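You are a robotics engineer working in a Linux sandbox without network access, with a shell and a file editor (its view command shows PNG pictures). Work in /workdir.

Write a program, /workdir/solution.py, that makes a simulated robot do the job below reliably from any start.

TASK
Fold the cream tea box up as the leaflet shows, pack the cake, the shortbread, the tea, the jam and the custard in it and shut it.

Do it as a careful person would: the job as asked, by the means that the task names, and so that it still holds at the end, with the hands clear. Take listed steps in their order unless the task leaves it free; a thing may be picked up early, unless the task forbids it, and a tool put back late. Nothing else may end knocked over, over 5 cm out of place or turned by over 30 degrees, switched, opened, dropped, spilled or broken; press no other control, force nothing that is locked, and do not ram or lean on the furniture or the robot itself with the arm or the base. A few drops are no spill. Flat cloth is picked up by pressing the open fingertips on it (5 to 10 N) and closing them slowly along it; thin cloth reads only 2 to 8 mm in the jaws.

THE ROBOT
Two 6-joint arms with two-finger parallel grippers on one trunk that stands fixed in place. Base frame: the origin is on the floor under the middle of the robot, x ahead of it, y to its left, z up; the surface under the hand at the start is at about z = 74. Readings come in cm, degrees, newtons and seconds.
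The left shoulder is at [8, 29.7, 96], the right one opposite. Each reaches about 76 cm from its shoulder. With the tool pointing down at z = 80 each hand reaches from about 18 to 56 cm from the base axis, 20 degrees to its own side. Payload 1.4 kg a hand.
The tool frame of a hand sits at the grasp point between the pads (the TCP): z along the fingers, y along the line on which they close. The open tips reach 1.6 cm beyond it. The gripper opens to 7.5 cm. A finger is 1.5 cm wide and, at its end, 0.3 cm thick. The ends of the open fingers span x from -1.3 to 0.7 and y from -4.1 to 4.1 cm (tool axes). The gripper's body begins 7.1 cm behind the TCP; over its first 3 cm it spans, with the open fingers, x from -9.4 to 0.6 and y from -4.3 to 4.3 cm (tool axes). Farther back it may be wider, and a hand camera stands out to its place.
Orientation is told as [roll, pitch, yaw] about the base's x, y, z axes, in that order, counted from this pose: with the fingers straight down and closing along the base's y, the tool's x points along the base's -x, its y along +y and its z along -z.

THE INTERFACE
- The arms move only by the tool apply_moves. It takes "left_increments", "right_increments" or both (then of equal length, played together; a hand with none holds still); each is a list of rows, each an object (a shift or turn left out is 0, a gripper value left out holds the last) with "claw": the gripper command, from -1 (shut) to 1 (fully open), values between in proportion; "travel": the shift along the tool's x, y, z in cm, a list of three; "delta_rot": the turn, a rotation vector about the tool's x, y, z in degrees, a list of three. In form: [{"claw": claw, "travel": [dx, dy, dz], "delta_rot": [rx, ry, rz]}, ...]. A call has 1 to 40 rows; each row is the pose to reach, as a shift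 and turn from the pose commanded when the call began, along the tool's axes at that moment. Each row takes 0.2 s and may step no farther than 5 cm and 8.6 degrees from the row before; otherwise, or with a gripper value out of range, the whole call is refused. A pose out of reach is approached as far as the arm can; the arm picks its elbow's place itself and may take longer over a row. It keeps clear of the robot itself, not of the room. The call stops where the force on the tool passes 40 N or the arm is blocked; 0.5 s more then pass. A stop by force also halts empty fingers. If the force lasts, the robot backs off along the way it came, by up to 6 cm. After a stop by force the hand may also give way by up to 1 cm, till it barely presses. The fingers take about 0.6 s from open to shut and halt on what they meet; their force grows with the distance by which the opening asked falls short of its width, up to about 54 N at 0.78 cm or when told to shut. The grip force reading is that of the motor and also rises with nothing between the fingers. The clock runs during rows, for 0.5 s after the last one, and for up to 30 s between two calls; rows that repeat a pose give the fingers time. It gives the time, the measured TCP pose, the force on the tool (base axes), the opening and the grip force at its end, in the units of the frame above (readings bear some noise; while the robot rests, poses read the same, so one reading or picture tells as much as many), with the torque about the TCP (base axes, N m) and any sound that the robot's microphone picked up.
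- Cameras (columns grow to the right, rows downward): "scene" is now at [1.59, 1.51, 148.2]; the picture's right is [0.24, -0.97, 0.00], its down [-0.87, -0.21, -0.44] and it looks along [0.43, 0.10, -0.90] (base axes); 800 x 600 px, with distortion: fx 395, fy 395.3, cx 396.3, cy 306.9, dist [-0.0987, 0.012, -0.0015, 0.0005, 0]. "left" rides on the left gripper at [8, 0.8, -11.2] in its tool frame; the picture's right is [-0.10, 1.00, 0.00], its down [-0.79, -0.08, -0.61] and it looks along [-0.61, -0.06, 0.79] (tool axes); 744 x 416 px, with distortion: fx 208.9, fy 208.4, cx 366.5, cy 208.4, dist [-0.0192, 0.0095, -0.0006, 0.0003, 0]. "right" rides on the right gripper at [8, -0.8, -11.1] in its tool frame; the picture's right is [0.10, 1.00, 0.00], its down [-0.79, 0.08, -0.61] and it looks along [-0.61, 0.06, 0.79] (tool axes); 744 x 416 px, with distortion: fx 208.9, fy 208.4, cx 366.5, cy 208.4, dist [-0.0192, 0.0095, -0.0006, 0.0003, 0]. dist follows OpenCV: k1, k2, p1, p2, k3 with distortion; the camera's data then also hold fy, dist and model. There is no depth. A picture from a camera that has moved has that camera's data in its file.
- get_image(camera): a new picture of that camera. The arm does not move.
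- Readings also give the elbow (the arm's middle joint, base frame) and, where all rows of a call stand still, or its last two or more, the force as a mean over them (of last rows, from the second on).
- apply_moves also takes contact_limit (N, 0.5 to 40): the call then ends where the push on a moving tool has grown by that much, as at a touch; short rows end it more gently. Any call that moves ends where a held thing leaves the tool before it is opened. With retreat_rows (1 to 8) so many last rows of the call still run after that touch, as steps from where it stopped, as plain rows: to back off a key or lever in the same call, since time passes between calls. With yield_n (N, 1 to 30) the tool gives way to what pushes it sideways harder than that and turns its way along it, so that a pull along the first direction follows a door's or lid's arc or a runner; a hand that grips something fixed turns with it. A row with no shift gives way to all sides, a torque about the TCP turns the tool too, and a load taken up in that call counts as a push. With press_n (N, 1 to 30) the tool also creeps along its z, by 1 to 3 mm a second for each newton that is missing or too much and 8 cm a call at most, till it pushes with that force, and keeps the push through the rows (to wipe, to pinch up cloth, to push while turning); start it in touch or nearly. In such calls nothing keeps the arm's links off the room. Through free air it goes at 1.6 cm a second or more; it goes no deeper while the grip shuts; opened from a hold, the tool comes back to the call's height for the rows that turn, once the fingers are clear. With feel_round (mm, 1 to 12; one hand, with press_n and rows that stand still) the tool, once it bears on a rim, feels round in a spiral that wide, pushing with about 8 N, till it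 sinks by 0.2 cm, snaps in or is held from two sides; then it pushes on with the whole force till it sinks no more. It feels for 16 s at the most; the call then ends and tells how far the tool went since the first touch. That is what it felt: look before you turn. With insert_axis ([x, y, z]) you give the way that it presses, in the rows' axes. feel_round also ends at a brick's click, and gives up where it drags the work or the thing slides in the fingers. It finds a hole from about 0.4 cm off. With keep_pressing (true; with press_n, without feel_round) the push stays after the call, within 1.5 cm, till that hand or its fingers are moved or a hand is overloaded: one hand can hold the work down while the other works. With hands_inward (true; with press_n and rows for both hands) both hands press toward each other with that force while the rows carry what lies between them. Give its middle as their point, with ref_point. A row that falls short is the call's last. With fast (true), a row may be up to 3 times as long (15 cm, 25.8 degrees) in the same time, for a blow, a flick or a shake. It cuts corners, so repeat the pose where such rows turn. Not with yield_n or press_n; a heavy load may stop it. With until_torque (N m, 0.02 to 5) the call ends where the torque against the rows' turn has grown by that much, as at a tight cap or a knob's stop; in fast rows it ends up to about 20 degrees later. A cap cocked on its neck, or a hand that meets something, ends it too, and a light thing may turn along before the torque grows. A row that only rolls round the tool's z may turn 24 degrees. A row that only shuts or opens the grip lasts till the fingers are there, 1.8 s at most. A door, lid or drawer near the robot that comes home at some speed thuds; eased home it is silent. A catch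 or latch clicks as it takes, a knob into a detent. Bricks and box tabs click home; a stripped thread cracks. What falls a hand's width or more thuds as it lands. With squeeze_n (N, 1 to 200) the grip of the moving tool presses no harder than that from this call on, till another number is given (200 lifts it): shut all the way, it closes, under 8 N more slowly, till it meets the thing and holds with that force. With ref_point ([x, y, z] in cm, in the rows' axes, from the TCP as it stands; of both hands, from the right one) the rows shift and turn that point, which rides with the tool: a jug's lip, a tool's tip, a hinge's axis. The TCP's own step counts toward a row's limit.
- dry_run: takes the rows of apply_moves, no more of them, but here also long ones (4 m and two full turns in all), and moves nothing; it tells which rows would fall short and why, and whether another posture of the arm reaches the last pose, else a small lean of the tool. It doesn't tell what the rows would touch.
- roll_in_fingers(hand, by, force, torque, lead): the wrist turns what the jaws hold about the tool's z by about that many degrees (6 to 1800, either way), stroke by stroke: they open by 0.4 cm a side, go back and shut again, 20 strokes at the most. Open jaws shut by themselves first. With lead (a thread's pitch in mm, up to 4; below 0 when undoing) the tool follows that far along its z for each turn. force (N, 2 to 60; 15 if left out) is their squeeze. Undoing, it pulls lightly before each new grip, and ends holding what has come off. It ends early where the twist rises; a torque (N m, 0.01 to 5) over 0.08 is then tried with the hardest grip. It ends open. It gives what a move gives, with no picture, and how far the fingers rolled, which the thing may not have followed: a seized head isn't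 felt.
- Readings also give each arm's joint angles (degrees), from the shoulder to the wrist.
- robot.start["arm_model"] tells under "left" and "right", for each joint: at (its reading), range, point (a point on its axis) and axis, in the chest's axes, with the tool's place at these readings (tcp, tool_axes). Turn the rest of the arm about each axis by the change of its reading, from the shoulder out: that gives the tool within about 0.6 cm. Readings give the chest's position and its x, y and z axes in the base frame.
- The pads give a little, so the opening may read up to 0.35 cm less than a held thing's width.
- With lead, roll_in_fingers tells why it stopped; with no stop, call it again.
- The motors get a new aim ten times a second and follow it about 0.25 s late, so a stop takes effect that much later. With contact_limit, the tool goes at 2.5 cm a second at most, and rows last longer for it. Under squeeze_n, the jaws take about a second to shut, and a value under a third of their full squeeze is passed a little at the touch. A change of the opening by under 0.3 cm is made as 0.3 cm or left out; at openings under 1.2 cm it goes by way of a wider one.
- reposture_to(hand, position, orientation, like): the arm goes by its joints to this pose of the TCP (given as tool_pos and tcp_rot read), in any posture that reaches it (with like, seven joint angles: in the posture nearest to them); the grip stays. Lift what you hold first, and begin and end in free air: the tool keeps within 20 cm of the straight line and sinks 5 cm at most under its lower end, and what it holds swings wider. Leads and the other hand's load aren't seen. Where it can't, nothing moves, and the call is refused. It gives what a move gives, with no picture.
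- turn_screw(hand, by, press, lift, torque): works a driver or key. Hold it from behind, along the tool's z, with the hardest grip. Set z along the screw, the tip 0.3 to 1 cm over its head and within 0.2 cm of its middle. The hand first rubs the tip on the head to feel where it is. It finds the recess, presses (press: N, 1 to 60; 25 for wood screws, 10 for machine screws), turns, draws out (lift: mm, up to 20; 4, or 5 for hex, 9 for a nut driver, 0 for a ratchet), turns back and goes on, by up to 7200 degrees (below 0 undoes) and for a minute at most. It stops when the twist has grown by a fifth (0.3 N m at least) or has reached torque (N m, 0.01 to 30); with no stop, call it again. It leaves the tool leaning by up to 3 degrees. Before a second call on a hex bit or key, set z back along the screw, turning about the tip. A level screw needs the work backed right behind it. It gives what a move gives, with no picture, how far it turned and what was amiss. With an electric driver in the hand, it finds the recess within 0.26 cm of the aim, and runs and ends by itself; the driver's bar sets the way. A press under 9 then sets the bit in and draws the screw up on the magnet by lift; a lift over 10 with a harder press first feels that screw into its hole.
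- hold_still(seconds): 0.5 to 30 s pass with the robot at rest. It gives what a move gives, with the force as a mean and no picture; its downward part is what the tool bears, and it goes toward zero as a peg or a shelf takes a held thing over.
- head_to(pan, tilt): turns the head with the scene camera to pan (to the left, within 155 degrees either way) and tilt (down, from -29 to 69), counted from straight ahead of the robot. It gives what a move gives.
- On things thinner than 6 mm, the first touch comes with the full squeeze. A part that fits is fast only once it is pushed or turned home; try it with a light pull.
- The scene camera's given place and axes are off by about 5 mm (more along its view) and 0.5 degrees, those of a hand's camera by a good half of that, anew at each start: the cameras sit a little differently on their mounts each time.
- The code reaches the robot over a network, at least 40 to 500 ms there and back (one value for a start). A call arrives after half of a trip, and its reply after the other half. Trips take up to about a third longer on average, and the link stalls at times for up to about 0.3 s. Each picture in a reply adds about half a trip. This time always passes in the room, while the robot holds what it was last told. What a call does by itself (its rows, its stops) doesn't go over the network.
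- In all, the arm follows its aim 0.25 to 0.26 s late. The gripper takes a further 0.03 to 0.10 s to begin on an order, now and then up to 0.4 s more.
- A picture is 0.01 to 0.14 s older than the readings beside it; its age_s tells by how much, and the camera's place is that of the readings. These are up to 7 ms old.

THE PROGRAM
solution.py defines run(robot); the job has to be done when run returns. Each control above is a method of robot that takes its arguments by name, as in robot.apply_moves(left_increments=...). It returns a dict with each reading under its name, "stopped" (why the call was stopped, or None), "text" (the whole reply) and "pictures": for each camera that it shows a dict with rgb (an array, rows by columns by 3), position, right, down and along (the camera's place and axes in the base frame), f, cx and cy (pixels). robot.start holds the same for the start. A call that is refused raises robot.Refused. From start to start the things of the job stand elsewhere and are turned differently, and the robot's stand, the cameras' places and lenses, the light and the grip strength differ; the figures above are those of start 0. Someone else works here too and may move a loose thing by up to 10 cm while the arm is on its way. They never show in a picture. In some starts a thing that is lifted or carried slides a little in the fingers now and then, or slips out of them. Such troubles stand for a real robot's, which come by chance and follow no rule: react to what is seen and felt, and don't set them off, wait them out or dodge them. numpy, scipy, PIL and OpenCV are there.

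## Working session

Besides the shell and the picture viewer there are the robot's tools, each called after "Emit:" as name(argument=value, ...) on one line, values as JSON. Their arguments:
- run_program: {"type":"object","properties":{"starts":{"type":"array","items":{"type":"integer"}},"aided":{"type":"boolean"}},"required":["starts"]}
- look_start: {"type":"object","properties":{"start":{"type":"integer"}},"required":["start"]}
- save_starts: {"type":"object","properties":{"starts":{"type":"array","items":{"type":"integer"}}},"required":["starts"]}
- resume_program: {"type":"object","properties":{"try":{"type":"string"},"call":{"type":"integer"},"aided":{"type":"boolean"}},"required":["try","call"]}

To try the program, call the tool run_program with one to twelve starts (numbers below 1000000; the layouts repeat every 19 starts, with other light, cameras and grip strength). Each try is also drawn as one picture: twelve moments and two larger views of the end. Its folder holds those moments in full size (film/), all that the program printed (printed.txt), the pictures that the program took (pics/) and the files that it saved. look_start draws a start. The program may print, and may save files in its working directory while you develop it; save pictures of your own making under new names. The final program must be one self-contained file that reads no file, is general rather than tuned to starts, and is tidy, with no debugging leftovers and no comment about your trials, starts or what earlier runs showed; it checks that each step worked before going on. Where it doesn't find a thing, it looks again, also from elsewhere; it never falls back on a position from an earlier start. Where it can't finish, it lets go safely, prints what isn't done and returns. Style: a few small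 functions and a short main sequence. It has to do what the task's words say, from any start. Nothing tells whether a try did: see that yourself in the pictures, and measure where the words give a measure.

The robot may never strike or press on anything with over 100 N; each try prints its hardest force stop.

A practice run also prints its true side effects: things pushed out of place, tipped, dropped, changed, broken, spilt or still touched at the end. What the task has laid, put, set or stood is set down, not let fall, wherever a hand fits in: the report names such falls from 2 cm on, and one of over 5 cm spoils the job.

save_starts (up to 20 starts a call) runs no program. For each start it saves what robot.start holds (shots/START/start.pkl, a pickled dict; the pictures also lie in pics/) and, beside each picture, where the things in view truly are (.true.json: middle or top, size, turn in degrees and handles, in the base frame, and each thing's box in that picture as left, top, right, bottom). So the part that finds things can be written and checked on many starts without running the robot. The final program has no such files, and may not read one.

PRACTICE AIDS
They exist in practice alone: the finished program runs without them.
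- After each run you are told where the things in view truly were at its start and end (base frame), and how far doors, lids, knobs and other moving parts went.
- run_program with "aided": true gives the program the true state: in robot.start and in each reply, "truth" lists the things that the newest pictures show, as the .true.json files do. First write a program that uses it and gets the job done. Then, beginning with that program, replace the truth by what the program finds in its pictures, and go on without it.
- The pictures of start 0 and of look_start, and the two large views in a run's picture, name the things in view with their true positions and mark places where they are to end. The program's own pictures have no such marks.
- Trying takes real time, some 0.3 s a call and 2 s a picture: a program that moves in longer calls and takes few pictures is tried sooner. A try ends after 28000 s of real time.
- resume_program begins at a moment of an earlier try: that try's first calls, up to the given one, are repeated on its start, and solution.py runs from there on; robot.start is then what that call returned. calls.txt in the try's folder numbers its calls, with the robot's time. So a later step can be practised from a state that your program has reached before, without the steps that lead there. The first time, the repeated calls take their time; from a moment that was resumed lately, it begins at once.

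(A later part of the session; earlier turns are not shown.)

View /workdir/v/b.png

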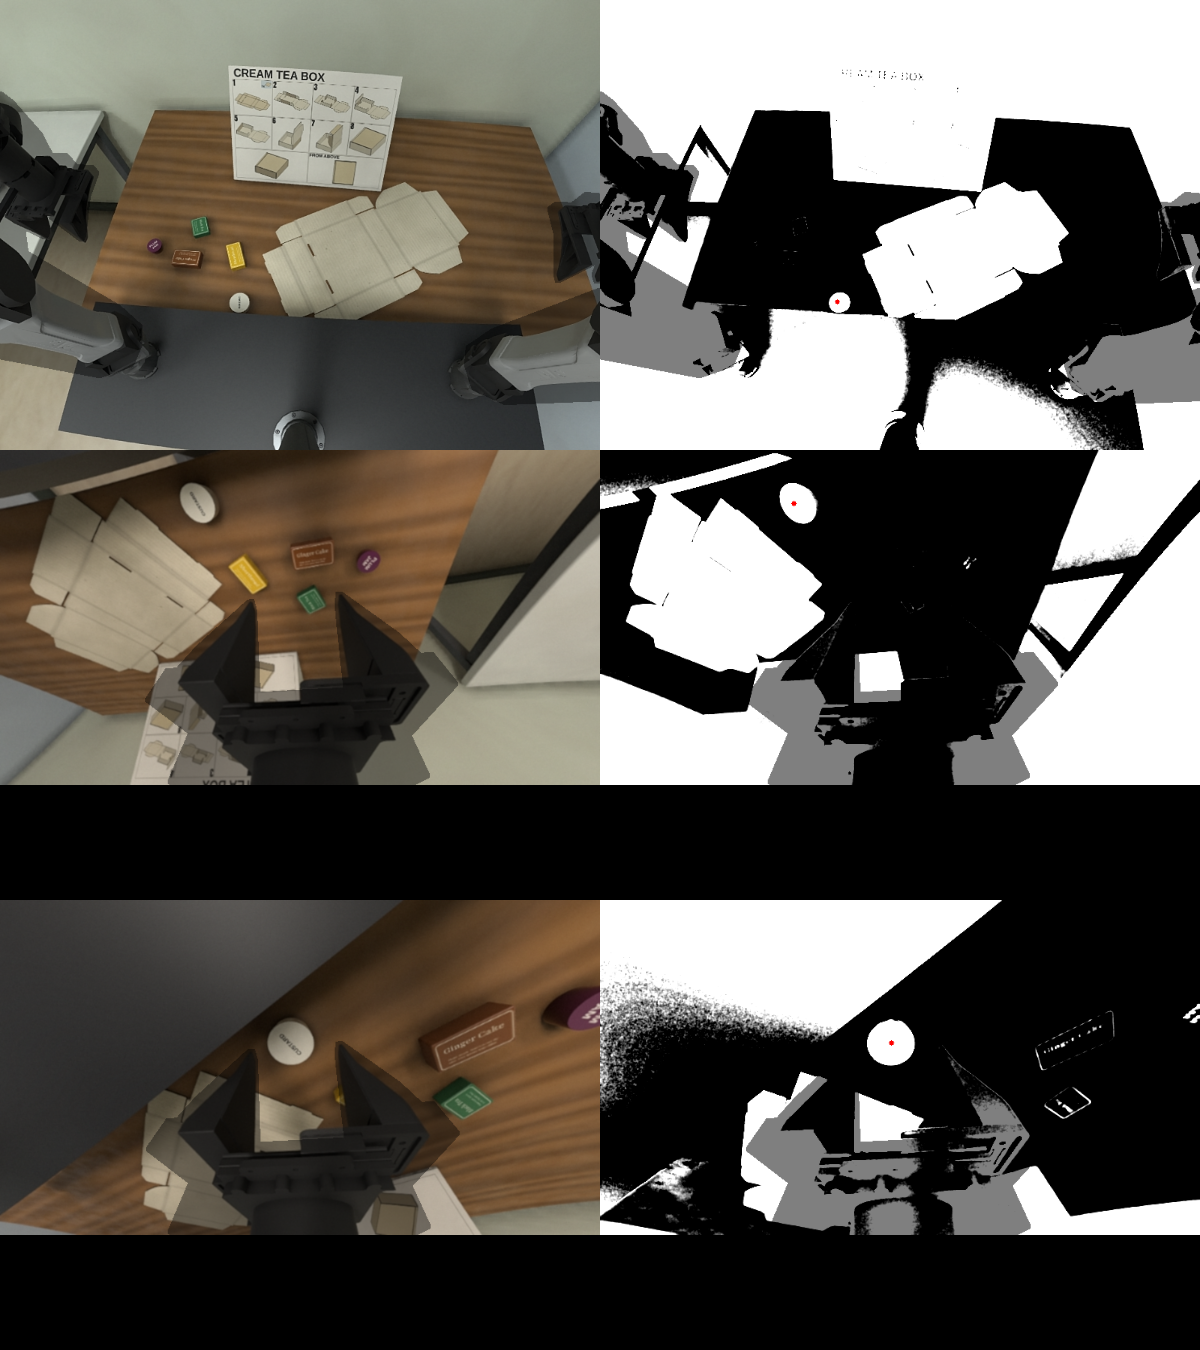

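View /workdir/v/a.png

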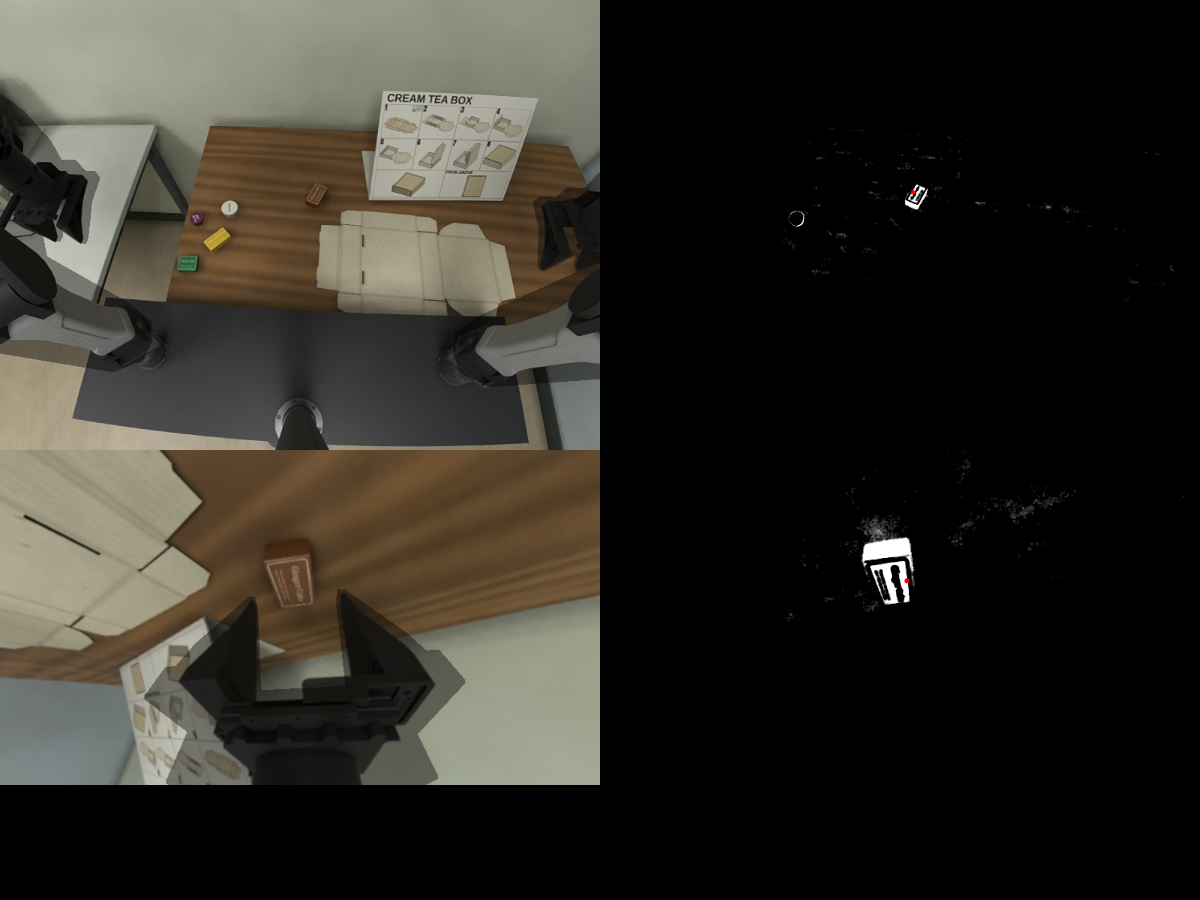

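```bash
cd /workdir; cat > p.sh <<'EOF'
#!/bin/bash
# p.sh RUN_DIR from to [grep -v pattern]
awk -v a=$2 -v b=$3 '($1>=a && $1<=b) || (($1=="look"||$1=="!!") && $2>=a && $2<=b)' /workdir/runs/$1/moves.log | grep -v -E "${4:-hold\+|inspect\+}" | cut -c1-175
EOF
chmod +x p.sh; ./p.sh 075_start23 163 198 'hold\+|pry\+1[17]'; ./p.sh 075_start23 409 482
```

```text
 look 163 0.98 [35.4 -11.2 -1.] err [1. 0.5 0.3]
173 pry+12 l aim [-2.3 15.8 0.2] tips [-3.2 19.3 -1.6] [-3.1 12.9 -1.5] F [-2. 3. 14.] w 6.43 6.0 |
174 pry+14 l aim [-2.6 14.9 2.] tips [-3.5 16.3 0.3] [-3.2 14.3 -1.1] F [-0. 0. 7.] w 2.48 0.0 | inner:5
175 pry+16 l aim [-2.3 16. 0.2] tips [-4.1 21.9 -1.] [-4.1 14.4 -1.4] F [3. -0. 12.] w 7.48 0.2 |
 look 179 0.97 [35.4 -11.2 -1.] err [0.9 0.6 0.4] top:-1/1
183 pry+12 l aim [-2.3 15.8 0.2] tips [-3.1 19.1 -1.6] [-3.1 12.8 -1.5] F [-2. 2. 12.] w 6.29 0.5 |
184 pry+14 l aim [-2.5 14.9 2.] tips [-3.2 16. -0.] [-3. 14.2 -1.3] F [-2. -0. 8.] w 2.14 0.0 | top:-2 inner:8
185 pry+16 l aim [-2.3 16. 0.2] tips [-3.8 21.8 -1.] [-3.8 14.4 -1.3] F [2. 0. 12.] w 7.45 0.0 |
 look 189 0.97 [35.4 -11.2 -1.] err [0.9 0.7 0.4] top:-2/3
192 pry+12 l aim [-2.3 15.7 0.2] tips [-3.4 19.1 -1.5] [-3.4 12.7 -1.4] F [-2. 2. 12.] w 6.39 5.6 |
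193 pry+14 l aim [-2.4 14.9 2.] tips [-3.3 17.7 1.6] [-3.4 14. -1.2] F [-3. 5. 11.] w 4.62 9.9 | [35.4 -11.1 -2.] top:10 inner:37
194 pry+16 l aim [-2.3 16. 0.2] tips [-3.5 21.6 -1.1] [-3.4 14.2 -1.4] F [3. -2. 11.] w 7.48 0.0 | top:-0 inner:13
 look 198 0.97 [35.4 -11.1 -2.] err [0.9 0.6 1.4] top:-0/9 inner:13/0
 look 409 0.89 [38.2 -9.5 4.] err [0.8 0.7 1.5] top:0/8 inner:13/1 RFE:85?/86
411 scoop_front+3 l aim [0. 17.6 4.6] tips [0.5 20.2 2.3] [0.4 14.5 7.2] F [-2. 1. -1.] w 7.51 0.1 |
412 scoop_front+3 l aim [-0. 17.6 4.6] tips [0.1 20.2 2.3] [0.1 14.5 7.2] F [2. 0. -0.] w 7.51 0.1 |
413 scoop_front+3 l aim [-0. 17.6 4.6] tips [0. 20.4 2.2] [-0. 14.6 7.] F [1. 0. 0.] w 7.51 0.0 |
414 scoop_front+4 l aim [0. 17.6 2.8] tips [-0.2 20.6 0.3] [-0.2 14.8 5.1] F [0. 1. 2.] w 7.51 0.1 |
415 scoop_front+4 l aim [0. 17.2 2.2] tips [-0.1 20.1 -0.4] [-0.1 14.4 4.5] F [0. 1. 2.] w 7.51 0.1 | [38.1 -9.4 4.]
416 scoop_front+5 l aim [0. 14.5 2.2] tips [-0. 18.4 -0.8] [0. 12.5 3.8] F [-5. 4. 2.] w 7.51 0.1 | top:1 inner:15
417 scoop_front+6 l aim [0. 6.8 10.] tips [0.3 9.6 8.8] [0.3 5.4 10.5] F [-5. 6. -1.] w 4.56 0.8 | TILT 3 z 74.5 front:65 top:7 inner:24 back:3
418 scoop_front+9 l aim [0. 4. 9.3] tips [0.2 5.8 9.] [0.2 1.7 10.8] F [-4. 5. 2.] w 4.52 0.7 | front:87 back:0 RFE:89
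419 scoop_front+9 l aim [0. 2.8 6.8] tips [0.1 4.5 6.9] [0.1 0.3 8.8] F [-1. 3. 6.] w 4.52 0.2 | front:90 top:15 inner:36
421 scoop_front+11 l aim [0. 12.1 13.] tips [0.1 13.8 11.5] [0.1 9.6 13.3] F [-1. -0. -2.] w 4.52 0.2 | front:50 top:1 inner:19
 look 424 0.86 [38.1 -9.4 4.] err [0.8 0.7 1.5] front:50/51 top:1/12 inner:19/7
426 roll_front+16 l aim [-0. 18.3 8.1] tips [0.3 21. 8.] [0.3 15. 8.1] F [-1. 1. 2.] w 6.02 0.1 |
427 roll_front+16 l aim [-0. 18.3 8.1] tips [0. 21.2 7.9] [0. 15.2 7.9] F [-3. 2. 0.] w 6.02 0.1 |
428 roll_front+17 l aim [-0. 16.1 7.9] tips [0.2 19. 8.2] [0.1 13. 8.2] F [-4. 5. 1.] w 6.02 0.0 | front:55
429 roll_front+17 l aim [-0. 13.6 8.9] tips [0.1 16.4 8.9] [0.1 10.4 8.9] F [-3. 6. 0.] w 6.02 0.1 | front:69 RFE:86
430 roll_front+17 l aim [-0. 10.9 8.9] tips [0. 14. 9.] [0. 8. 9.] F [-5. 6. 1.] w 6.02 0.1 | front:80 top:4 inner:22 RS:84 RFE:88
431 roll_front+25 l aim [-0. 9.7 8.5] tips [-0.3 13.2 8.] [-0.3 7.2 7.9] F [-5. 7. -0.] w 6.02 0.1 | front:86
432 roll_front+25 l aim [-0. 8.7 7.8] tips [-0.4 12.2 7.7] [-0.3 6.2 7.6] F [-6. 8. 0.] w 6.02 0.0 | front:90 top:6 inner:26 RFE:90
433 roll_front+25 l aim [-0. 7.8 6.9] tips [-0.3 11.3 7.2] [-0.3 5.4 7.] F [-6. 8. 2.] w 5.98 0.1 | top:11 inner:34
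434 roll_front+25 l aim [-0. 7.3 5.8] tips [-0.3 10.6 6.1] [-0.4 4.6 6.] F [-5. 8. 3.] w 5.98 0.1 | top:18 inner:45
435 roll_front+25 l aim [-0. 6.8 4.6] tips [-0.4 9.6 4.9] [-0.4 4.2 4.9] F [-2. 4. 5.] w 5.34 0.1 | top:25 inner:56
436 roll_front+25 l aim [-0. 6.8 3.6] tips [-0.4 9. 4.] [-0.4 4.2 4.] F [-0. 2. 7.] w 4.73 0.0 | top:27 inner:67
437 roll_front+25 l aim [-0. 6.8 2.8] tips [-0.3 8.4 3.] [-0.3 4.5 3.] F [-1. 0. 6.] w 3.84 0.1 | top:28 inner:83
438 roll_front+25 l aim [-0. 7.2 2.2] tips [-0.2 8.3 2.3] [-0.2 5.5 2.3] F [-1. -0. 6.] w 2.82 3.8 | top:25 inner:106
439 lock_tabs+5 l aim [-0. 7.8 1.8] tips [-0. 8.4 2.2] [-0. 6.2 2.3] F [4. -5. 4.] w 2.21 8.5 | front:90 top:24 inner:117 LFE:91
440 lock_tabs+5 l aim [-0. 7.8 1.8] tips [-0.1 8.3 2.2] [-0.1 6.7 2.2] F [-2. -0. 3.] w 1.67 13.6 | front:90 top:25 inner:126 RS:86
441 lock_tabs+5 l aim [-0. 7.8 1.9] tips [-0.1 8.3 2.2] [-0.1 7.1 2.2] F [-2. 0. 2.] w 1.19 27.0 | top:40 inner:125
442 lock_tabs+5 l aim [-0. 7.8 2.1] tips [-0. 8.3 2.2] [-0. 7.3 2.2] F [-4. 3. -0.] w 0.99 29.4 | top:48 inner:124
443 lock_tabs+5 l aim [-0. 7.8 2.3] tips [-0. 8.3 2.3] [-0. 7.5 2.3] F [-5. 6. -2.] w 0.82 53.4 | top:55 inner:124
444 lock_tabs+10 l aim [-0. 7.8 0.4] tips [-0.2 8.3 1.8] [-0.2 7.5 1.8] F [-0. -0. 22.] w 0.85 14.9 | top:58 inner:121
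445 lock_tabs+10 l aim [-0. 7.8 0.4] tips [-0.3 8.4 0.6] [-0.3 7.5 0.6] F [-2. 1. 22.] w 0.88 17.7 | top:60 inner:120
446 lock_tabs+10 l aim [-0. 7.8 0.4] tips [-0.4 8.4 -0.8] [-0.4 7.5 -0.8] F [0. -1. 22.] w 0.92 17.4 | top:60 inner:119 RS:88
447 release_front+3 r aim [-2.4 -7.5 0.3] tips [-2.4 -6.8 0.2] F [1. -3. 20.] w 0.0 40.1 |
 !! 448 release_front+7 stopped in row 2 (left hand): the force on the tool passed its limit at 40 N
448 release_front+7 l aim [-0.3 7.9 -1.5] tips [-0.3 8.9 -1.5] [-0.3 7. -1.5] F [-0. 0. 2.] w 1.84 0.9 | top:56 inner:118
449 let_go+7 l aim [-0.3 7.9 12.] tips [-0.1 9.4 11.3] [-0.1 6.1 11.3] F [0. -0. -3.] w 3.3 0.1 | [38. -8.1 5.] front:52 top:33 inner:74 RS:86
450 let_go+7 r aim [-2.3 -6.7 12.] tips [-1.7 -5.8 12.4] [-1.7 -7.1 11.6] F [-1. -1. -3.] w 1.5 0.1 | RFE:85
 look 455 0.75 [38. -8.1 5.] err [0.8 0.7 0.6] front:52/52 top:33/62 inner:74/43
463 roll_front+21 l aim [-0. 11.7 5.9] tips [0.4 14.2 3.3] [0.3 8.8 8.5] F [-3. 0. 0.] w 7.51 0.0 |
464 roll_front+21 l aim [-0. 11.7 5.9] tips [0.4 14.2 3.4] [0.2 8.8 8.5] F [-2. 0. -0.] w 7.51 0.0 |
465 roll_front+21 l aim [-0. 11.7 5.9] tips [0.2 14.3 3.4] [0.1 8.8 8.6] F [-1. 1. -0.] w 7.51 0.1 |
466 roll_front+22 l aim [-0. 7.1 6.5] tips [0.2 10. 3.9] [0.1 4.5 9.] F [-4. 3. 0.] w 7.51 0.0 | front:68 RFE:86
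467 roll_front+22 l aim [-0. 5.9 6.7] tips [0.1 8.8 4.2] [0.1 3.2 9.3] F [-4. 5. 3.] w 7.51 0.1 | front:81 RFE:88
468 roll_front+25 l aim [0. 6.3 4.5] tips [0. 9.2 3.6] [0. 4.4 4.6] F [-3. 7. 3.] w 4.83 0.9 | front:76
469 roll_front+25 l aim [-0. 6.5 3.5] tips [-0. 8.6 3.6] [-0. 4.3 3.6] F [-3. 6. 2.] w 4.25 0.8 | front:83
470 roll_front+25 l aim [-0. 6.8 2.8] tips [0. 8.9 3.5] [0. 5.2 3.4] F [2. -1. 8.] w 3.71 1.0 | front:80 top:36 inner:79
471 roll_front+25 l aim [-0. 7.2 2.2] tips [-0.1 8.6 3.4] [-0.1 5.8 3.4] F [3. 1. 14.] w 2.79 2.6 | front:82 inner:81
472 lock_tabs+5 l aim [-0. 7.8 1.8] tips [0. 8.1 3.6] [0. 6.9 3.7] F [4. -3. 9.] w 1.26 5.4 | front:88 top:38 inner:95
473 lock_tabs+5 l aim [-0. 7.8 1.8] tips [0. 7.8 3.6] [0. 7. 3.7] F [2. 0. 8.] w 0.88 17.0 | front:90 top:38 inner:109 RFE:91
474 lock_tabs+10 l aim [-0. 7.8 0.5] tips [-0.2 7.8 3.2] [-0.2 7. 3.3] F [1. 2. 27.] w 0.88 16.1 | top:37 inner:110
475 lock_tabs+10 l aim [-0. 7.8 0.5] tips [-0.5 8. 2.9] [-0.5 7.1 2.9] F [0. 2. 31.] w 0.88 15.5 | inner:111
 !! 476 lock_tabs+10 stopped in row 4 (left hand): the arm was blocked
476 lock_tabs+10 l aim [-0. 7.5 3.7] tips [-0. 7.9 3.7] [-0. 7. 3.7] F [1. 2. 5.] w 0.88 15.2 | top:37 inner:111
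477 release_front+3 r aim [-2.6 -6.7 0.3] tips [-2.7 -6.9 0.2] F [-2. 0. 17.] w 0.0 41.0 | front:90 inner:112
478 release_front+7 l aim [0. 5.5 8.1] tips [-0. 9.1 6.6] [-0.1 2.1 6.4] F [1. -1. -2.] w 6.97 0.1 | front:52 top:34 inner:74 RFE:85
```

```bash
cd /workdir; ./p.sh 075_start26 380 430; ./p.sh 075_start26 36 41; ./p.sh 075_start26 560 580
```

```text
380 lock_tabs+5 l aim [-0. 7.8 1.8] tips [-0.1 8.4 1.8] [-0.1 6.1 1.8] F [4. -3. 1.] w 2.27 14.4 | inner:62
381 lock_tabs+5 l aim [-0. 7.8 1.9] tips [-0.2 8.4 1.8] [-0.2 6.3 1.9] F [4. -3. -0.] w 2.09 25.7 | front:89 top:92 inner:70
382 lock_tabs+5 l aim [-0. 7.8 2.1] tips [-0.2 8.2 2.] [-0.2 6.7 2.] F [4. -2. -1.] w 1.51 28.9 | TILT 1 z 74.2 top:76 inner:94
383 lock_tabs+5 l aim [-0. 7.8 2.3] tips [-0.3 8.2 2.] [-0.3 7.4 2.] F [2. -2. -3.] w 0.86 42.2 | front:90 top:71 inner:109 RS:88
384 lock_tabs+10 l aim [-0. 7.8 0.4] tips [-0.3 8.3 1.5] [-0.3 7.5 1.5] F [3. -2. 18.] w 0.86 42.1 | top:72 inner:108
385 lock_tabs+10 l aim [-0. 7.8 0.4] tips [-0.3 8.4 1.4] [-0.3 7.5 1.5] F [-2. 2. 24.] w 0.86 41.9 |
386 lock_tabs+10 l aim [-0. 7.8 0.4] tips [-0.5 8.5 1.3] [-0.5 7.6 1.3] F [-2. 3. 28.] w 0.86 41.3 |
387 release_front+3 r aim [-2.3 -7.1 0.3] tips [-2.6 -6.8 -0.2] F [0. -3. 20.] w 0.0 41.7 | top:73 inner:108
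388 release_front+7 l aim [-0. 5.6 8.1] tips [-0.1 8.7 7.7] [-0.1 1.7 7.7] F [0. 1. -2.] w 7.02 0.1 | top:70 inner:109
 look 393 0.86 [39.8 -10.2 2.] err [-1.3 -0.5 -1.3] front:90/90 top:70/83 inner:108/56
395 seat_tabs+3 l aim [-0. 7.6 6.8] tips [0.8 7.3 6.4] [-0.7 7.3 6.4] F [-0. -0. 2.] w 1.51 0.0 |
396 seat_tabs+3 l aim [-0. 7.6 6.8] tips [0.7 7.6 6.5] [-0.8 7.6 6.5] F [-6. 5. -0.] w 1.51 0.0 |
397 seat_tabs+3 l aim [-0. 7.6 6.8] tips [0.9 7.6 7.] [-0.6 7.6 7.] F [-6. 6. -1.] w 1.51 0.0 |
398 seat_tabs+3 l aim [-0. 7.6 6.8] tips [0.9 7.5 7.1] [-0.6 7.5 7.1] F [0. 0. 3.] w 1.51 0.1 |
399 seat_tabs+5 l aim [-0. 7.6 5.6] tips [0.7 7.7 5.7] [-0.8 7.7 5.7] F [2. -3. 7.] w 1.51 0.0 | inner:108
400 seat_tabs+5 l aim [-0. 7.6 5.6] tips [0.7 7.7 5.6] [-0.8 7.7 5.6] F [0. -0. 14.] w 1.51 0.1 |
401 seat_tabs+5 l aim [-0. 7.6 5.6] tips [0.6 7.7 5.5] [-0.9 7.7 5.5] F [-1. 1. 20.] w 1.51 0.0 | top:70
402 seat_tabs+5 l aim [-0. 7.6 5.6] tips [0.5 7.9 5.2] [-1. 7.9 5.2] F [0. 1. 26.] w 1.51 0.0 | inner:108
403 seat_tabs+6 l aim [-0. 7.6 10.] tips [1. 7.4 9.6] [-0.5 7.4 9.6] F [-0. -1. -2.] w 1.51 0.0 |
 look 406 0.86 [39.8 -10.2 2.] err [-1.3 -0.5 -1.3] front:90/90 top:70/79 inner:108/101
408 roll_front+21 l aim [0. 9.2 6.7] tips [0.3 11.8 4.3] [0.3 6.3 9.4] F [-1. 0. 2.] w 7.45 0.1 |
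409 roll_front+21 l aim [-0. 9.2 6.7] tips [0.1 11.9 4.2] [0.1 6.5 9.2] F [-4. 1. 2.] w 7.45 0.1 |
410 roll_front+22 l aim [0. 5.8 6.7] tips [0.1 8.4 4.4] [-0.1 3. 9.5] F [-4. 2. 1.] w 7.45 0.0 |
411 roll_front+22 l aim [-0. 5.9 6.7] tips [0. 8.6 4.] [0.1 3.2 9.1] F [-3. 2. 2.] w 7.45 0.1 |
412 roll_front+25 l aim [0. 6.5 3.6] tips [0.5 8.9 3.4] [0.5 4. 3.4] F [-6. 6. 1.] w 4.97 12.3 | [39.8 -10.1 2.] front:80 top:42 inner:86
413 roll_front+25 l aim [-0. 7.2 2.2] tips [0.6 8.7 2.3] [0.6 4.3 2.4] F [4. -5. 1.] w 4.36 9.1 | front:84 top:38 inner:97 LFE:89
 !! 414 lock_tabs+5 stopped in row 8 (left hand): the held thing left the tool
415 lock_tabs+5 l aim [0. 7.8 1.9] tips [0.2 8.3 1.5] [0.3 6.7 1.5] F [6. -6. 0.] w 1.55 6.4 | front:89 top:74
416 lock_tabs+5 l aim [0. 7.8 1.9] tips [0.2 8.2 1.6] [0.2 7.3 1.6] F [3. -2. 1.] w 0.86 22.4 | front:90 top:70 inner:110
417 lock_tabs+10 l aim [-0. 7.8 0.5] tips [0.2 8.3 1.2] [0.2 7.4 1.2] F [3. -2. 16.] w 0.86 22.8 | top:70 inner:110
418 lock_tabs+10 l aim [-0. 7.8 0.5] tips [0.1 8.3 1.1] [0.1 7.4 1.1] F [1. -1. 20.] w 0.9 23.2 | top:74 inner:107
 !! 419 lock_tabs+10 heard: click, click
419 lock_tabs+10 l aim [-0. 7.8 0.5] tips [0. 8.4 0.9] [0. 7.5 0.9] F [-1. 1. 25.] w 0.9 23.0 | top:80 inner:100
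420 release_front+3 r aim [-2.2 -7.4 0.3] tips [-2.5 -7.1 -0.2] F [1. -3. 18.] w 0.0 41.4 |
 !! 421 release_front+7 stopped in row 2 (left hand): the force on the tool passed its limit at 40 N
421 release_front+7 l aim [0. 7.9 0.2] tips [0. 8.5 0.2] [0. 7.2 0.2] F [1. -2. 1.] w 1.3 0.0 | front:90 inner:99
422 let_go+7 l aim [0. 7.9 12.] tips [0.1 9.2 10.8] [0.1 6.4 10.9] F [1. -0. -3.] w 2.81 0.1 | inner:98
423 let_go+7 r aim [-2.4 -7. 12.] tips [-2.1 -6.1 12.1] [-2.1 -7.4 11.3] F [-0. -1. -3.] w 1.48 0.0 |
 look 428 0.88 [39.7 -10.1 2.] err [-1.2 -0.6 -1.1] front:90/89 top:81/78 inner:98/101
37 put+4 l aim [-22.2 42.8 4.] tips [-22.5 45.2 3.9] [-21.7 40.4 3.9] F [1. 2. -2.] w 4.93 7.3 | tea [29.6 32.5 78.3] tilt1
38 put+4 l aim [-22.2 42.8 3.] tips [-22.7 45.2 2.8] [-21.9 40.3 2.8] F [0. -0. 2.] w 4.93 7.0 | tea [29.4 32.4 77.2] 
39 put+4 l aim [-22.2 42.8 1.3] tips [-22.7 45.3 1.2] [-21.8 40.4 1.2] F [1. -0. 3.] w 4.93 7.2 | tea [29.6 32.5 75.6] 
 !! 40 put+4 left hand out of reach: row 1 (row 1: the arm would meet the robot's body; short by 0.5 cm and 0.0 degrees)
40 put+4 l aim [-22. 42.9 0.9] tips [-22.4 45.3 0.9] [-21.5 40.5 0.9] F [0. -0. 2.] w 4.93 7.9 |
41 let_go+7 l aim [-22. 42.9 12.] tips [-22.1 46.2 12.] [-21. 39.8 12.] F [0. 0. -3.] w 6.41 0.0 | tea [29.9 32.5 74.9] 
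 look 562 0.88 [39.6 -0.6 2.] err [-1. -0.6 -1.7] top:81?/90 inner:98/90 RW:10/12
564 crease_over+8 r aim [-11. -24.3 2.3] tips [-14.3 -24.2 2.2] [-6.9 -24.2 2.3] F [-2. -1. -0.] w 7.49 0.0 |
565 crease_over+8 r aim [-11. -24.3 2.3] tips [-13.9 -24. 2.4] [-6.4 -24.1 2.6] F [-2. -1. 0.] w 7.49 0.1 |
566 crease_over+8 r aim [-11. -24.3 2.3] tips [-14.6 -24.1 2.4] [-7.1 -24.1 2.4] F [0. -1. 1.] w 7.49 0.1 |
567 crease_over+8 r aim [-11. -24.3 2.3] tips [-14.8 -24.3 2.3] [-7.3 -24.4 2.3] F [1. 1. 1.] w 7.49 0.1 |
568 crease_over+9 r aim [-11. -24.3 0.3] tips [-15.2 -24.5 0.4] [-7.8 -24.5 0.3] F [-1. 0. 4.] w 7.49 0.0 |
569 crease_over+14 r aim [-8.2 -24.3 3.2] tips [-12.5 -24.6 3.4] [-7.6 -24.6 3.] F [-10. -0. -1.] w 5.0 2.3 | [39.5 -0.7 3.] lid:8 RW:28
570 crease_over+19 r aim [-7.9 -24.3 3.2] tips [-11.9 -25. 3.1] [-8.9 -25.1 2.9] F [-11. -2. 0.] w 3.02 3.2 | [39.5 -0.8 4.] lid:5 RW:29
571 crease_over+19 r aim [-7.3 -24.3 3.2] tips [-11.2 -25.4 3.3] [-8.2 -25.4 3.] F [-11. -2. 1.] w 3.02 3.0 | [39.4 -0.9 6.]
572 crease_over+19 r aim [-6.7 -24.3 3.1] tips [-10.9 -25.4 3.4] [-7.9 -25.4 3.1] F [-11. -5. 1.] w 3.02 3.7 | RW:34
 !! 573 crease_over+19 stopped in row 2 (right hand): the arm was blocked (hand on something outside)
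573 crease_over+19 r aim [-9.5 -25.2 3.3] tips [-11. -25.2 3.5] [-8. -25.2 3.2] F [0. -0. -0.] w 2.99 0.0 | [39.4 -0.9 7.] lid:-0 RW:14
574 let_go+7 l aim [-1.6 -9.8 12.] tips [-1.9 -9. 10.4] [-1.8 -10.3 11.1] F [-0. 1. -2.] w 1.51 0.0 | [39.3 -0.7 6.]
575 let_go+7 r aim [-9.5 -25.2 12.] tips [-9.1 -24.6 12.9] [-4.7 -24.6 12.8] F [-0. -0. -4.] w 4.46 0.1 |
 look 580 0.87 [39.3 -0.7 6.] err [-1. -0.5 -0.8] top:81/90 inner:98/90 RW:14?/16
```

```bash
cd /workdir; ./p.sh 075_start23 60 163 'XXX' | grep -E 'feel|look|hold.* 0\.3\]' ; for d in runs/075_start{6,8,11,22,26} runs/072_start{2,3,5,10,1,7}; do echo $d $(grep -E 'feel\+2.* 0\.3\] tips' $d/moves.log | sed -E 's/.* ([lr]) aim.*tips \[[^ ]+ [^ ]+ ([^]]+)\].*/\1\2/') '|' $(grep -E 'hold.* 0\.3\] tips' $d/moves.log | sed -E 's/.* ([lr]) aim.*tips \[[^ ]+ [^ ]+ ([^]]+)\].*/\1\2/'); done
```

```text
87 hold+7 l aim [-4.4 11. 0.3] tips [-5. 11.3 -1.2] F [3. 1. 8.] w 0.0 26.3 |
95 hold+7 r aim [5. -10. 0.3] tips [4.5 -10.4 0.1] F [1. -2. 17.] w 0.0 40.5 |
 look 111 0.91 [35.4 -10.8 -7.] err [0.9 0.1 0.3]
116 hold+7 l aim [-2.6 11. 0.3] tips [-3.2 11.8 -1.1] F [2. 0. 10.] w 0.0 26.6 |
120 hold+7 r aim [-0.2 -10. 0.3] tips [-0.5 -10.2 0.2] F [0. -1. 13.] w 0.0 40.6 |
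 look 130 0.95 [35.4 -11.2 -1.] err [1. -0. -0.1]
140 feel+2 r aim [-0. -20. 1.5] tips [0.7 -20. 1.5] F [-2. -1. 0.] w 0.0 40.9 |
141 feel+2 r aim [-0. -20. 1.5] tips [0.4 -20. 1.5] F [2. -1. -0.] w 0.0 40.7 |
142 feel+2 r aim [-0. -20. 1.5] tips [-0.1 -20. 1.6] F [3. 0. -2.] w 0.0 41.1 |
143 feel+2 r aim [-0. -20. 0.3] tips [-0.4 -20. 0.1] F [-0. -0. 12.] w 0.0 41.3 |
144 feel+4 r aim [-0. -20. 5.] tips [0.7 -20. 5.3] F [0. -0. -2.] w 0.0 40.7 |
146 feel+2 r aim [-0. -3. 1.5] tips [0.1 -3.2 1.2] F [3. 2. -1.] w 0.0 40.8 |
147 feel+2 r aim [-0. -3. 1.5] tips [0.2 -3. 1.6] F [1. -0. -3.] w 0.0 40.8 |
148 feel+2 r aim [-0. -3. 0.3] tips [0. -3.1 0.3] F [0. 0. 15.] w 0.0 40.8 |
149 feel+4 r aim [-0. -3. 5.] tips [0.9 -2.6 5.3] F [0. -1. -1.] w 0.0 40.6 |
158 feel+2 l aim [0. 11. 1.5] tips [1. 12. 1.5] [-1.5 9.5 1.5] F [-4. 4. 0.] w 3.57 0.0 |
159 feel+2 l aim [0. 11. 1.5] tips [0.7 11.6 1.6] [-0.7 10.1 1.6] F [-4. 2. 0.] w 2.07 0.1 |
160 feel+2 l aim [0. 11. 0.3] tips [-0.6 11.5 -1.4] F [-1. -1. 6.] w 0.0 0.2 |
161 feel+4 l aim [0. 10.9 5.] tips [0.5 10.6 5.1] F [1. -1. -2.] w 0.0 0.0 |
 look 163 0.98 [35.4 -11.2 -1.] err [1. 0.5 0.3]
runs/075_start6 r0.1 r0.1 l-0.1 | l-0.3 r0.1 r0.1 l-0.1 l-0. r0.1 l-0.2 r0. l-0.1 r0.1 l-0.2 l-1.1 l-0.1 r0.1 l-0.8 l-0.2
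runs/075_start8 r-0.1 r-0. l-0.1 | l-0.1 r-0.2 r-0.2 l-0.1 l-0.1 r-0.1 l-0.2 r-0.2 l0. r-0. l-0.2 l-0. r0. l-0.8 l-0. r-0. l-0.7 l-0.1
runs/075_start11 r0. r0.1 l0.1 | l0.1 r0.1 l0.1 r0. r0. l-0. l0.1 r0.1 l-0.1 l-0.1 r-0. l0. r0.1 l-0.1 l0.1 r0.1 l-0.5 l0. r0.1 l-0.8 l-0.7 l-0.1
runs/075_start22 r0.1 r0.2 l-0.1 | l-0.1 r0.3 r0.1 l-0.2 l-0.1 r0.1 l-0.2 r0. l0. r0.1 l-0.2 l0. r0.1 l-1. l0. r0.1 l-0.9 l-0.1
runs/075_start26 r-0. r0.1 l-0. | l-0.1 r-0.2 r-0.2 l-0.1 l0.1 r-0. l-0.1 r-0.2 l0.1 r-0.1 l0.1 r-0. l-0.1 l-0.7 l-0.9 l0.1 r0. l-0.8 l-0.
runs/072_start2 r0.1 r0.1 l0. | l0.1 r0.2 l0.1 r0.2 r0.1 l-0.1 l0. r0.1 l-0.2 r0.1 r0.1 l0. r0.1 l0. r0.1 l-0.2 l-0.7 l0. r0.1 l0.1 r0.1 l-0.8 l-0.7 l-0.1
runs/072_start3 r0.1 r0.2 l0.1 | l0. r0.2 r0. l-0.1 l0.1 r0.2 l-0.1 r0.1 r0. l0.1 r0.2 l-0.1 l0. r0.1 l-0.9 l-0.6 l0.1 r0.1 l-0.8
runs/072_start5 r0.1 r0.1 l-0. | l0. r0.1 l-0.1 r0.1 r0.1 l-0.1 l-0.1 r0.1 l-0.1 r-0. l0.1 r0.1 l-0. r0.1 l-0.1 l-0.7 l0.1 r0.1 l-0.7 l-0.
runs/072_start10 r0.1 r0.1 l-0.2 | l-0.1 r0.2 r0. l-0.3 l-0.3 l-0.1 r0.1 l-0.3 r-0. l-0.1 r0.1 l-0.3 l-0.7 l-0.1 r0.1 l-1. l-0.2
runs/072_start1 r0.1 r0.2 l-0. | l-0.2 r0.1 r0.1
runs/072_start7 r-0. r0.2 l0.1 | l0.1 r-0.1 r-0.1
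```

```bash
cd /workdir; ./p.sh 075_start23 26 90 'XXX' | grep -E -v 'pick\+4|seek' | cut -c1-150; ./p.sh 075_start23 149 161 'XXX'; cat t15.py
```

```text
31 pick+13 l aim [-29. 29.2 2.1] tips [-32.1 31.5 2.1] [-26.7 26.3 2.1] F [0. -1. 2.] w 7.51 0.2 |
32 pick+13 l aim [-29. 29.2 0.6] tips [-31.7 31.8 0.6] [-26.4 26.6 0.6] F [-0. 1. 3.] w 7.51 0.1 |
33 pick+15 l aim [-29. 29.2 0.6] tips [-30.4 30.6 0.5] [-27.6 27.9 0.5] F [1. -0. 3.] w 3.94 3.5 |
34 put+4 l aim [-29. 29.2 4.5] tips [-29.4 31.4 4.7] [-26.6 28.6 4.7] F [-0. -0. -3.] w 3.94 3.4 | cak [26.3 30.6 79.3] tilt2
36 put+4 l aim [-24.9 30.4 3.] tips [-26.1 32.2 3.] [-24. 28.9 3.] F [1. -1. 2.] w 3.94 3.2 | cak [29.1 29.6 77.9] tilt1
37 put+4 l aim [-24.9 30.4 1.3] tips [-26. 32. 1.4] [-23.9 28.7 1.4] F [1. 0. 2.] w 3.94 3.6 | cak [29.1 29.5 76.3] tilt1
38 put+4 l aim [-24.9 30.4 0.4] tips [-25.9 32. 0.4] [-23.8 28.7 0.4] F [1. 1. 2.] w 3.94 3.2 | cak [29.2 29.5 75.3] 
39 put+9 l aim [-24.9 30.4 0.5] tips [-26.1 32.5 0.4] [-23.5 28.4 0.4] F [2. 1. -1.] w 4.86 0.1 |
40 put+10 l aim [-24.9 30.4 5.] tips [-25.9 32.5 5.] [-23.3 28.4 5.] F [-0. 0. -4.] w 4.86 0.0 |
50 pick+12 l aim [-19.7 17.3 4.] tips [-23.2 18.8 3.9] [-16.3 15.7 3.9] F [0. 0. 2.] w 7.51 0.1 |
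51 pick+13 l aim [-19.7 17.3 2.] tips [-23.6 18.8 2.] [-16.7 15.8 1.9] F [1. 0. 1.] w 7.51 0.2 |
52 pick+13 l aim [-19.7 17.3 0.5] tips [-23.6 18.8 0.5] [-16.7 15.8 0.4] F [1. 0. 2.] w 7.51 0.0 |
53 pick+15 l aim [-19.7 17.3 0.5] tips [-22.1 18.3 0.3] [-17.6 16.4 0.3] F [-1. 0. 4.] w 4.93 6.5 | tea [26. 15.7 74.9] 
54 put+4 l aim [-19.7 17.3 4.5] tips [-20.8 18.6 4.8] [-16.3 16.6 4.9] F [-1. -0. -2.] w 4.93 6.5 | tea [27. 15.3 79.3] tilt2
56 put+4 l aim [-29.3 37.1 3.8] tips [-31. 38.5 3.7] [-27.2 35.4 3.7] F [-2. -1. 0.] w 4.93 6.4 | tea [29.3 36.7 78.4] tilt1
57 put+4 l aim [-29.3 37.1 2.8] tips [-31. 38.6 2.8] [-27.2 35.5 2.9] F [0. -1. 1.] w 4.93 7.1 | tea [29.4 36.7 77.6] tilt2
58 put+4 l aim [-29.3 37.1 1.1] tips [-31.4 38.3 1.1] [-27.5 35.3 1.1] F [0. 1. 1.] w 4.93 6.5 | tea [29.1 36.7 75.8] tilt1
59 put+4 l aim [-29.3 37.1 0.2] tips [-31.6 38.3 0.2] [-27.7 35.3 0.2] F [-3. -4. 3.] w 4.93 6.7 | tea [29. 36.7 75.] tilt1
60 put+9 l aim [-29.3 37.1 0.3] tips [-31.8 38.7 0.2] [-27.1 35.2 0.2] F [0. -0. -2.] w 5.81 0.0 |
61 put+10 l aim [-29.3 37.1 4.8] tips [-31.4 39.2 4.9] [-26.8 35.7 4.9] F [0. 0. -3.] w 5.81 0.0 |
69 pick+12 l aim [-9.9 25.4 4.] tips [-10.9 29. 4.2] [-8.6 21.9 4.2] F [4. 0. -0.] w 7.38 0.0 |
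70 pick+12 l aim [-9.9 25.4 4.] tips [-11.1 28.8 4.1] [-8.9 21.8 4.1] F [-1. -1. 1.] w 7.38 0.0 |
71 pick+13 l aim [-9.9 25.4 2.] tips [-11.3 28.8 2.1] [-9. 21.8 2.1] F [-1. 0. 3.] w 7.38 0.1 |
72 pick+13 l aim [-9.9 25.4 0.5] tips [-11.2 29. 0.4] [-8.9 21.9 0.4] F [-0. 0. 1.] w 7.38 0.0 |
73 pick+15 l aim [-9.9 25.4 0.5] tips [-10.4 27. 0.3] [-9.3 23.9 0.3] F [0. -0. 2.] w 3.3 4.4 |
74 put+4 l aim [-9.9 25.4 4.5] tips [-9.7 27.3 4.7] [-8.6 24.2 4.7] F [0. -0. -1.] w 3.3 4.9 | jam [38.7 17.4 79.3] tilt2
 !! 76 put+4 stopped in row 1 (left hand): the held thing left the tool
 !! 77 put+4 stopped in row 1 (left hand): the held thing left the tool
78 put+4 l aim [-15.3 34.1 3.8] tips [-15.1 34.1 3.7] F [0. -0. 2.] w 0.0 26.4 | jam [38.5 23.3 75.] 
79 put+4 l aim [-15.3 34.1 3.8] tips [-15.5 34. 3.8] F [-2. -2. 2.] w 0.0 26.3 |
80 park+2 l aim [-15.3 34.1 18.] tips [-14.8 34.5 18.1] F [0. -0. -2.] w 0.0 26.6 |
85 hold+7 l aim [-4.4 11. 1.5] tips [-4.2 11.4 1.3] F [3. -0. 0.] w 0.0 26.2 |
86 hold+7 l aim [-4.4 11. 1.5] tips [-4.3 11.1 1.4] F [2. 1. -1.] w 0.0 26.1 |
87 hold+7 l aim [-4.4 11. 0.3] tips [-5. 11.3 -1.2] F [3. 1. 8.] w 0.0 26.3 |
88 hold+7 r aim [11.4 -39. 24.] tips [9. -36.2 24.1] [13.1 -42.5 24.2] F [3. -0. 1.] w 7.51 0.0 |
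149 feel+4 r aim [-0. -3. 5.] tips [0.9 -2.6 5.3] F [0. -1. -1.] w 0.0 40.6 |
158 feel+2 l aim [0. 11. 1.5] tips [1. 12. 1.5] [-1.5 9.5 1.5] F [-4. 4. 0.] w 3.57 0.0 |
159 feel+2 l aim [0. 11. 1.5] tips [0.7 11.6 1.6] [-0.7 10.1 1.6] F [-4. 2. 0.] w 2.07 0.1 |
160 feel+2 l aim [0. 11. 0.3] tips [-0.6 11.5 -1.4] F [-1. -1. 6.] w 0.0 0.2 |
161 feel+4 l aim [0. 10.9 5.] tips [0.5 10.6 5.1] F [1. -1. -2.] w 0.0 0.0 |
from m import *
from m import _look
import sys
d=f'runs/{int(sys.argv[1]):03d}_start{sys.argv[2]}'
for c in sys.argv[3:]:
    rig,names,guesses,pics=load_look(f'{d}/look_{int(c):04d}.pkl');b=rig.belief
    if names==FRONT: guesses=FRONT_SHAPES
    it=iter(pics);rig.picture=lambda n:b.view(*next(it));redo(rig,names,guesses);m=np.array(b.merits)
    print(c,[tang(n) for n in names],*[f'{np.round(guesses[i])}:{m[i]:.0f}' for i in (np.argsort(-m)[:8] if len(names)>1 else range(len(m)))])
```

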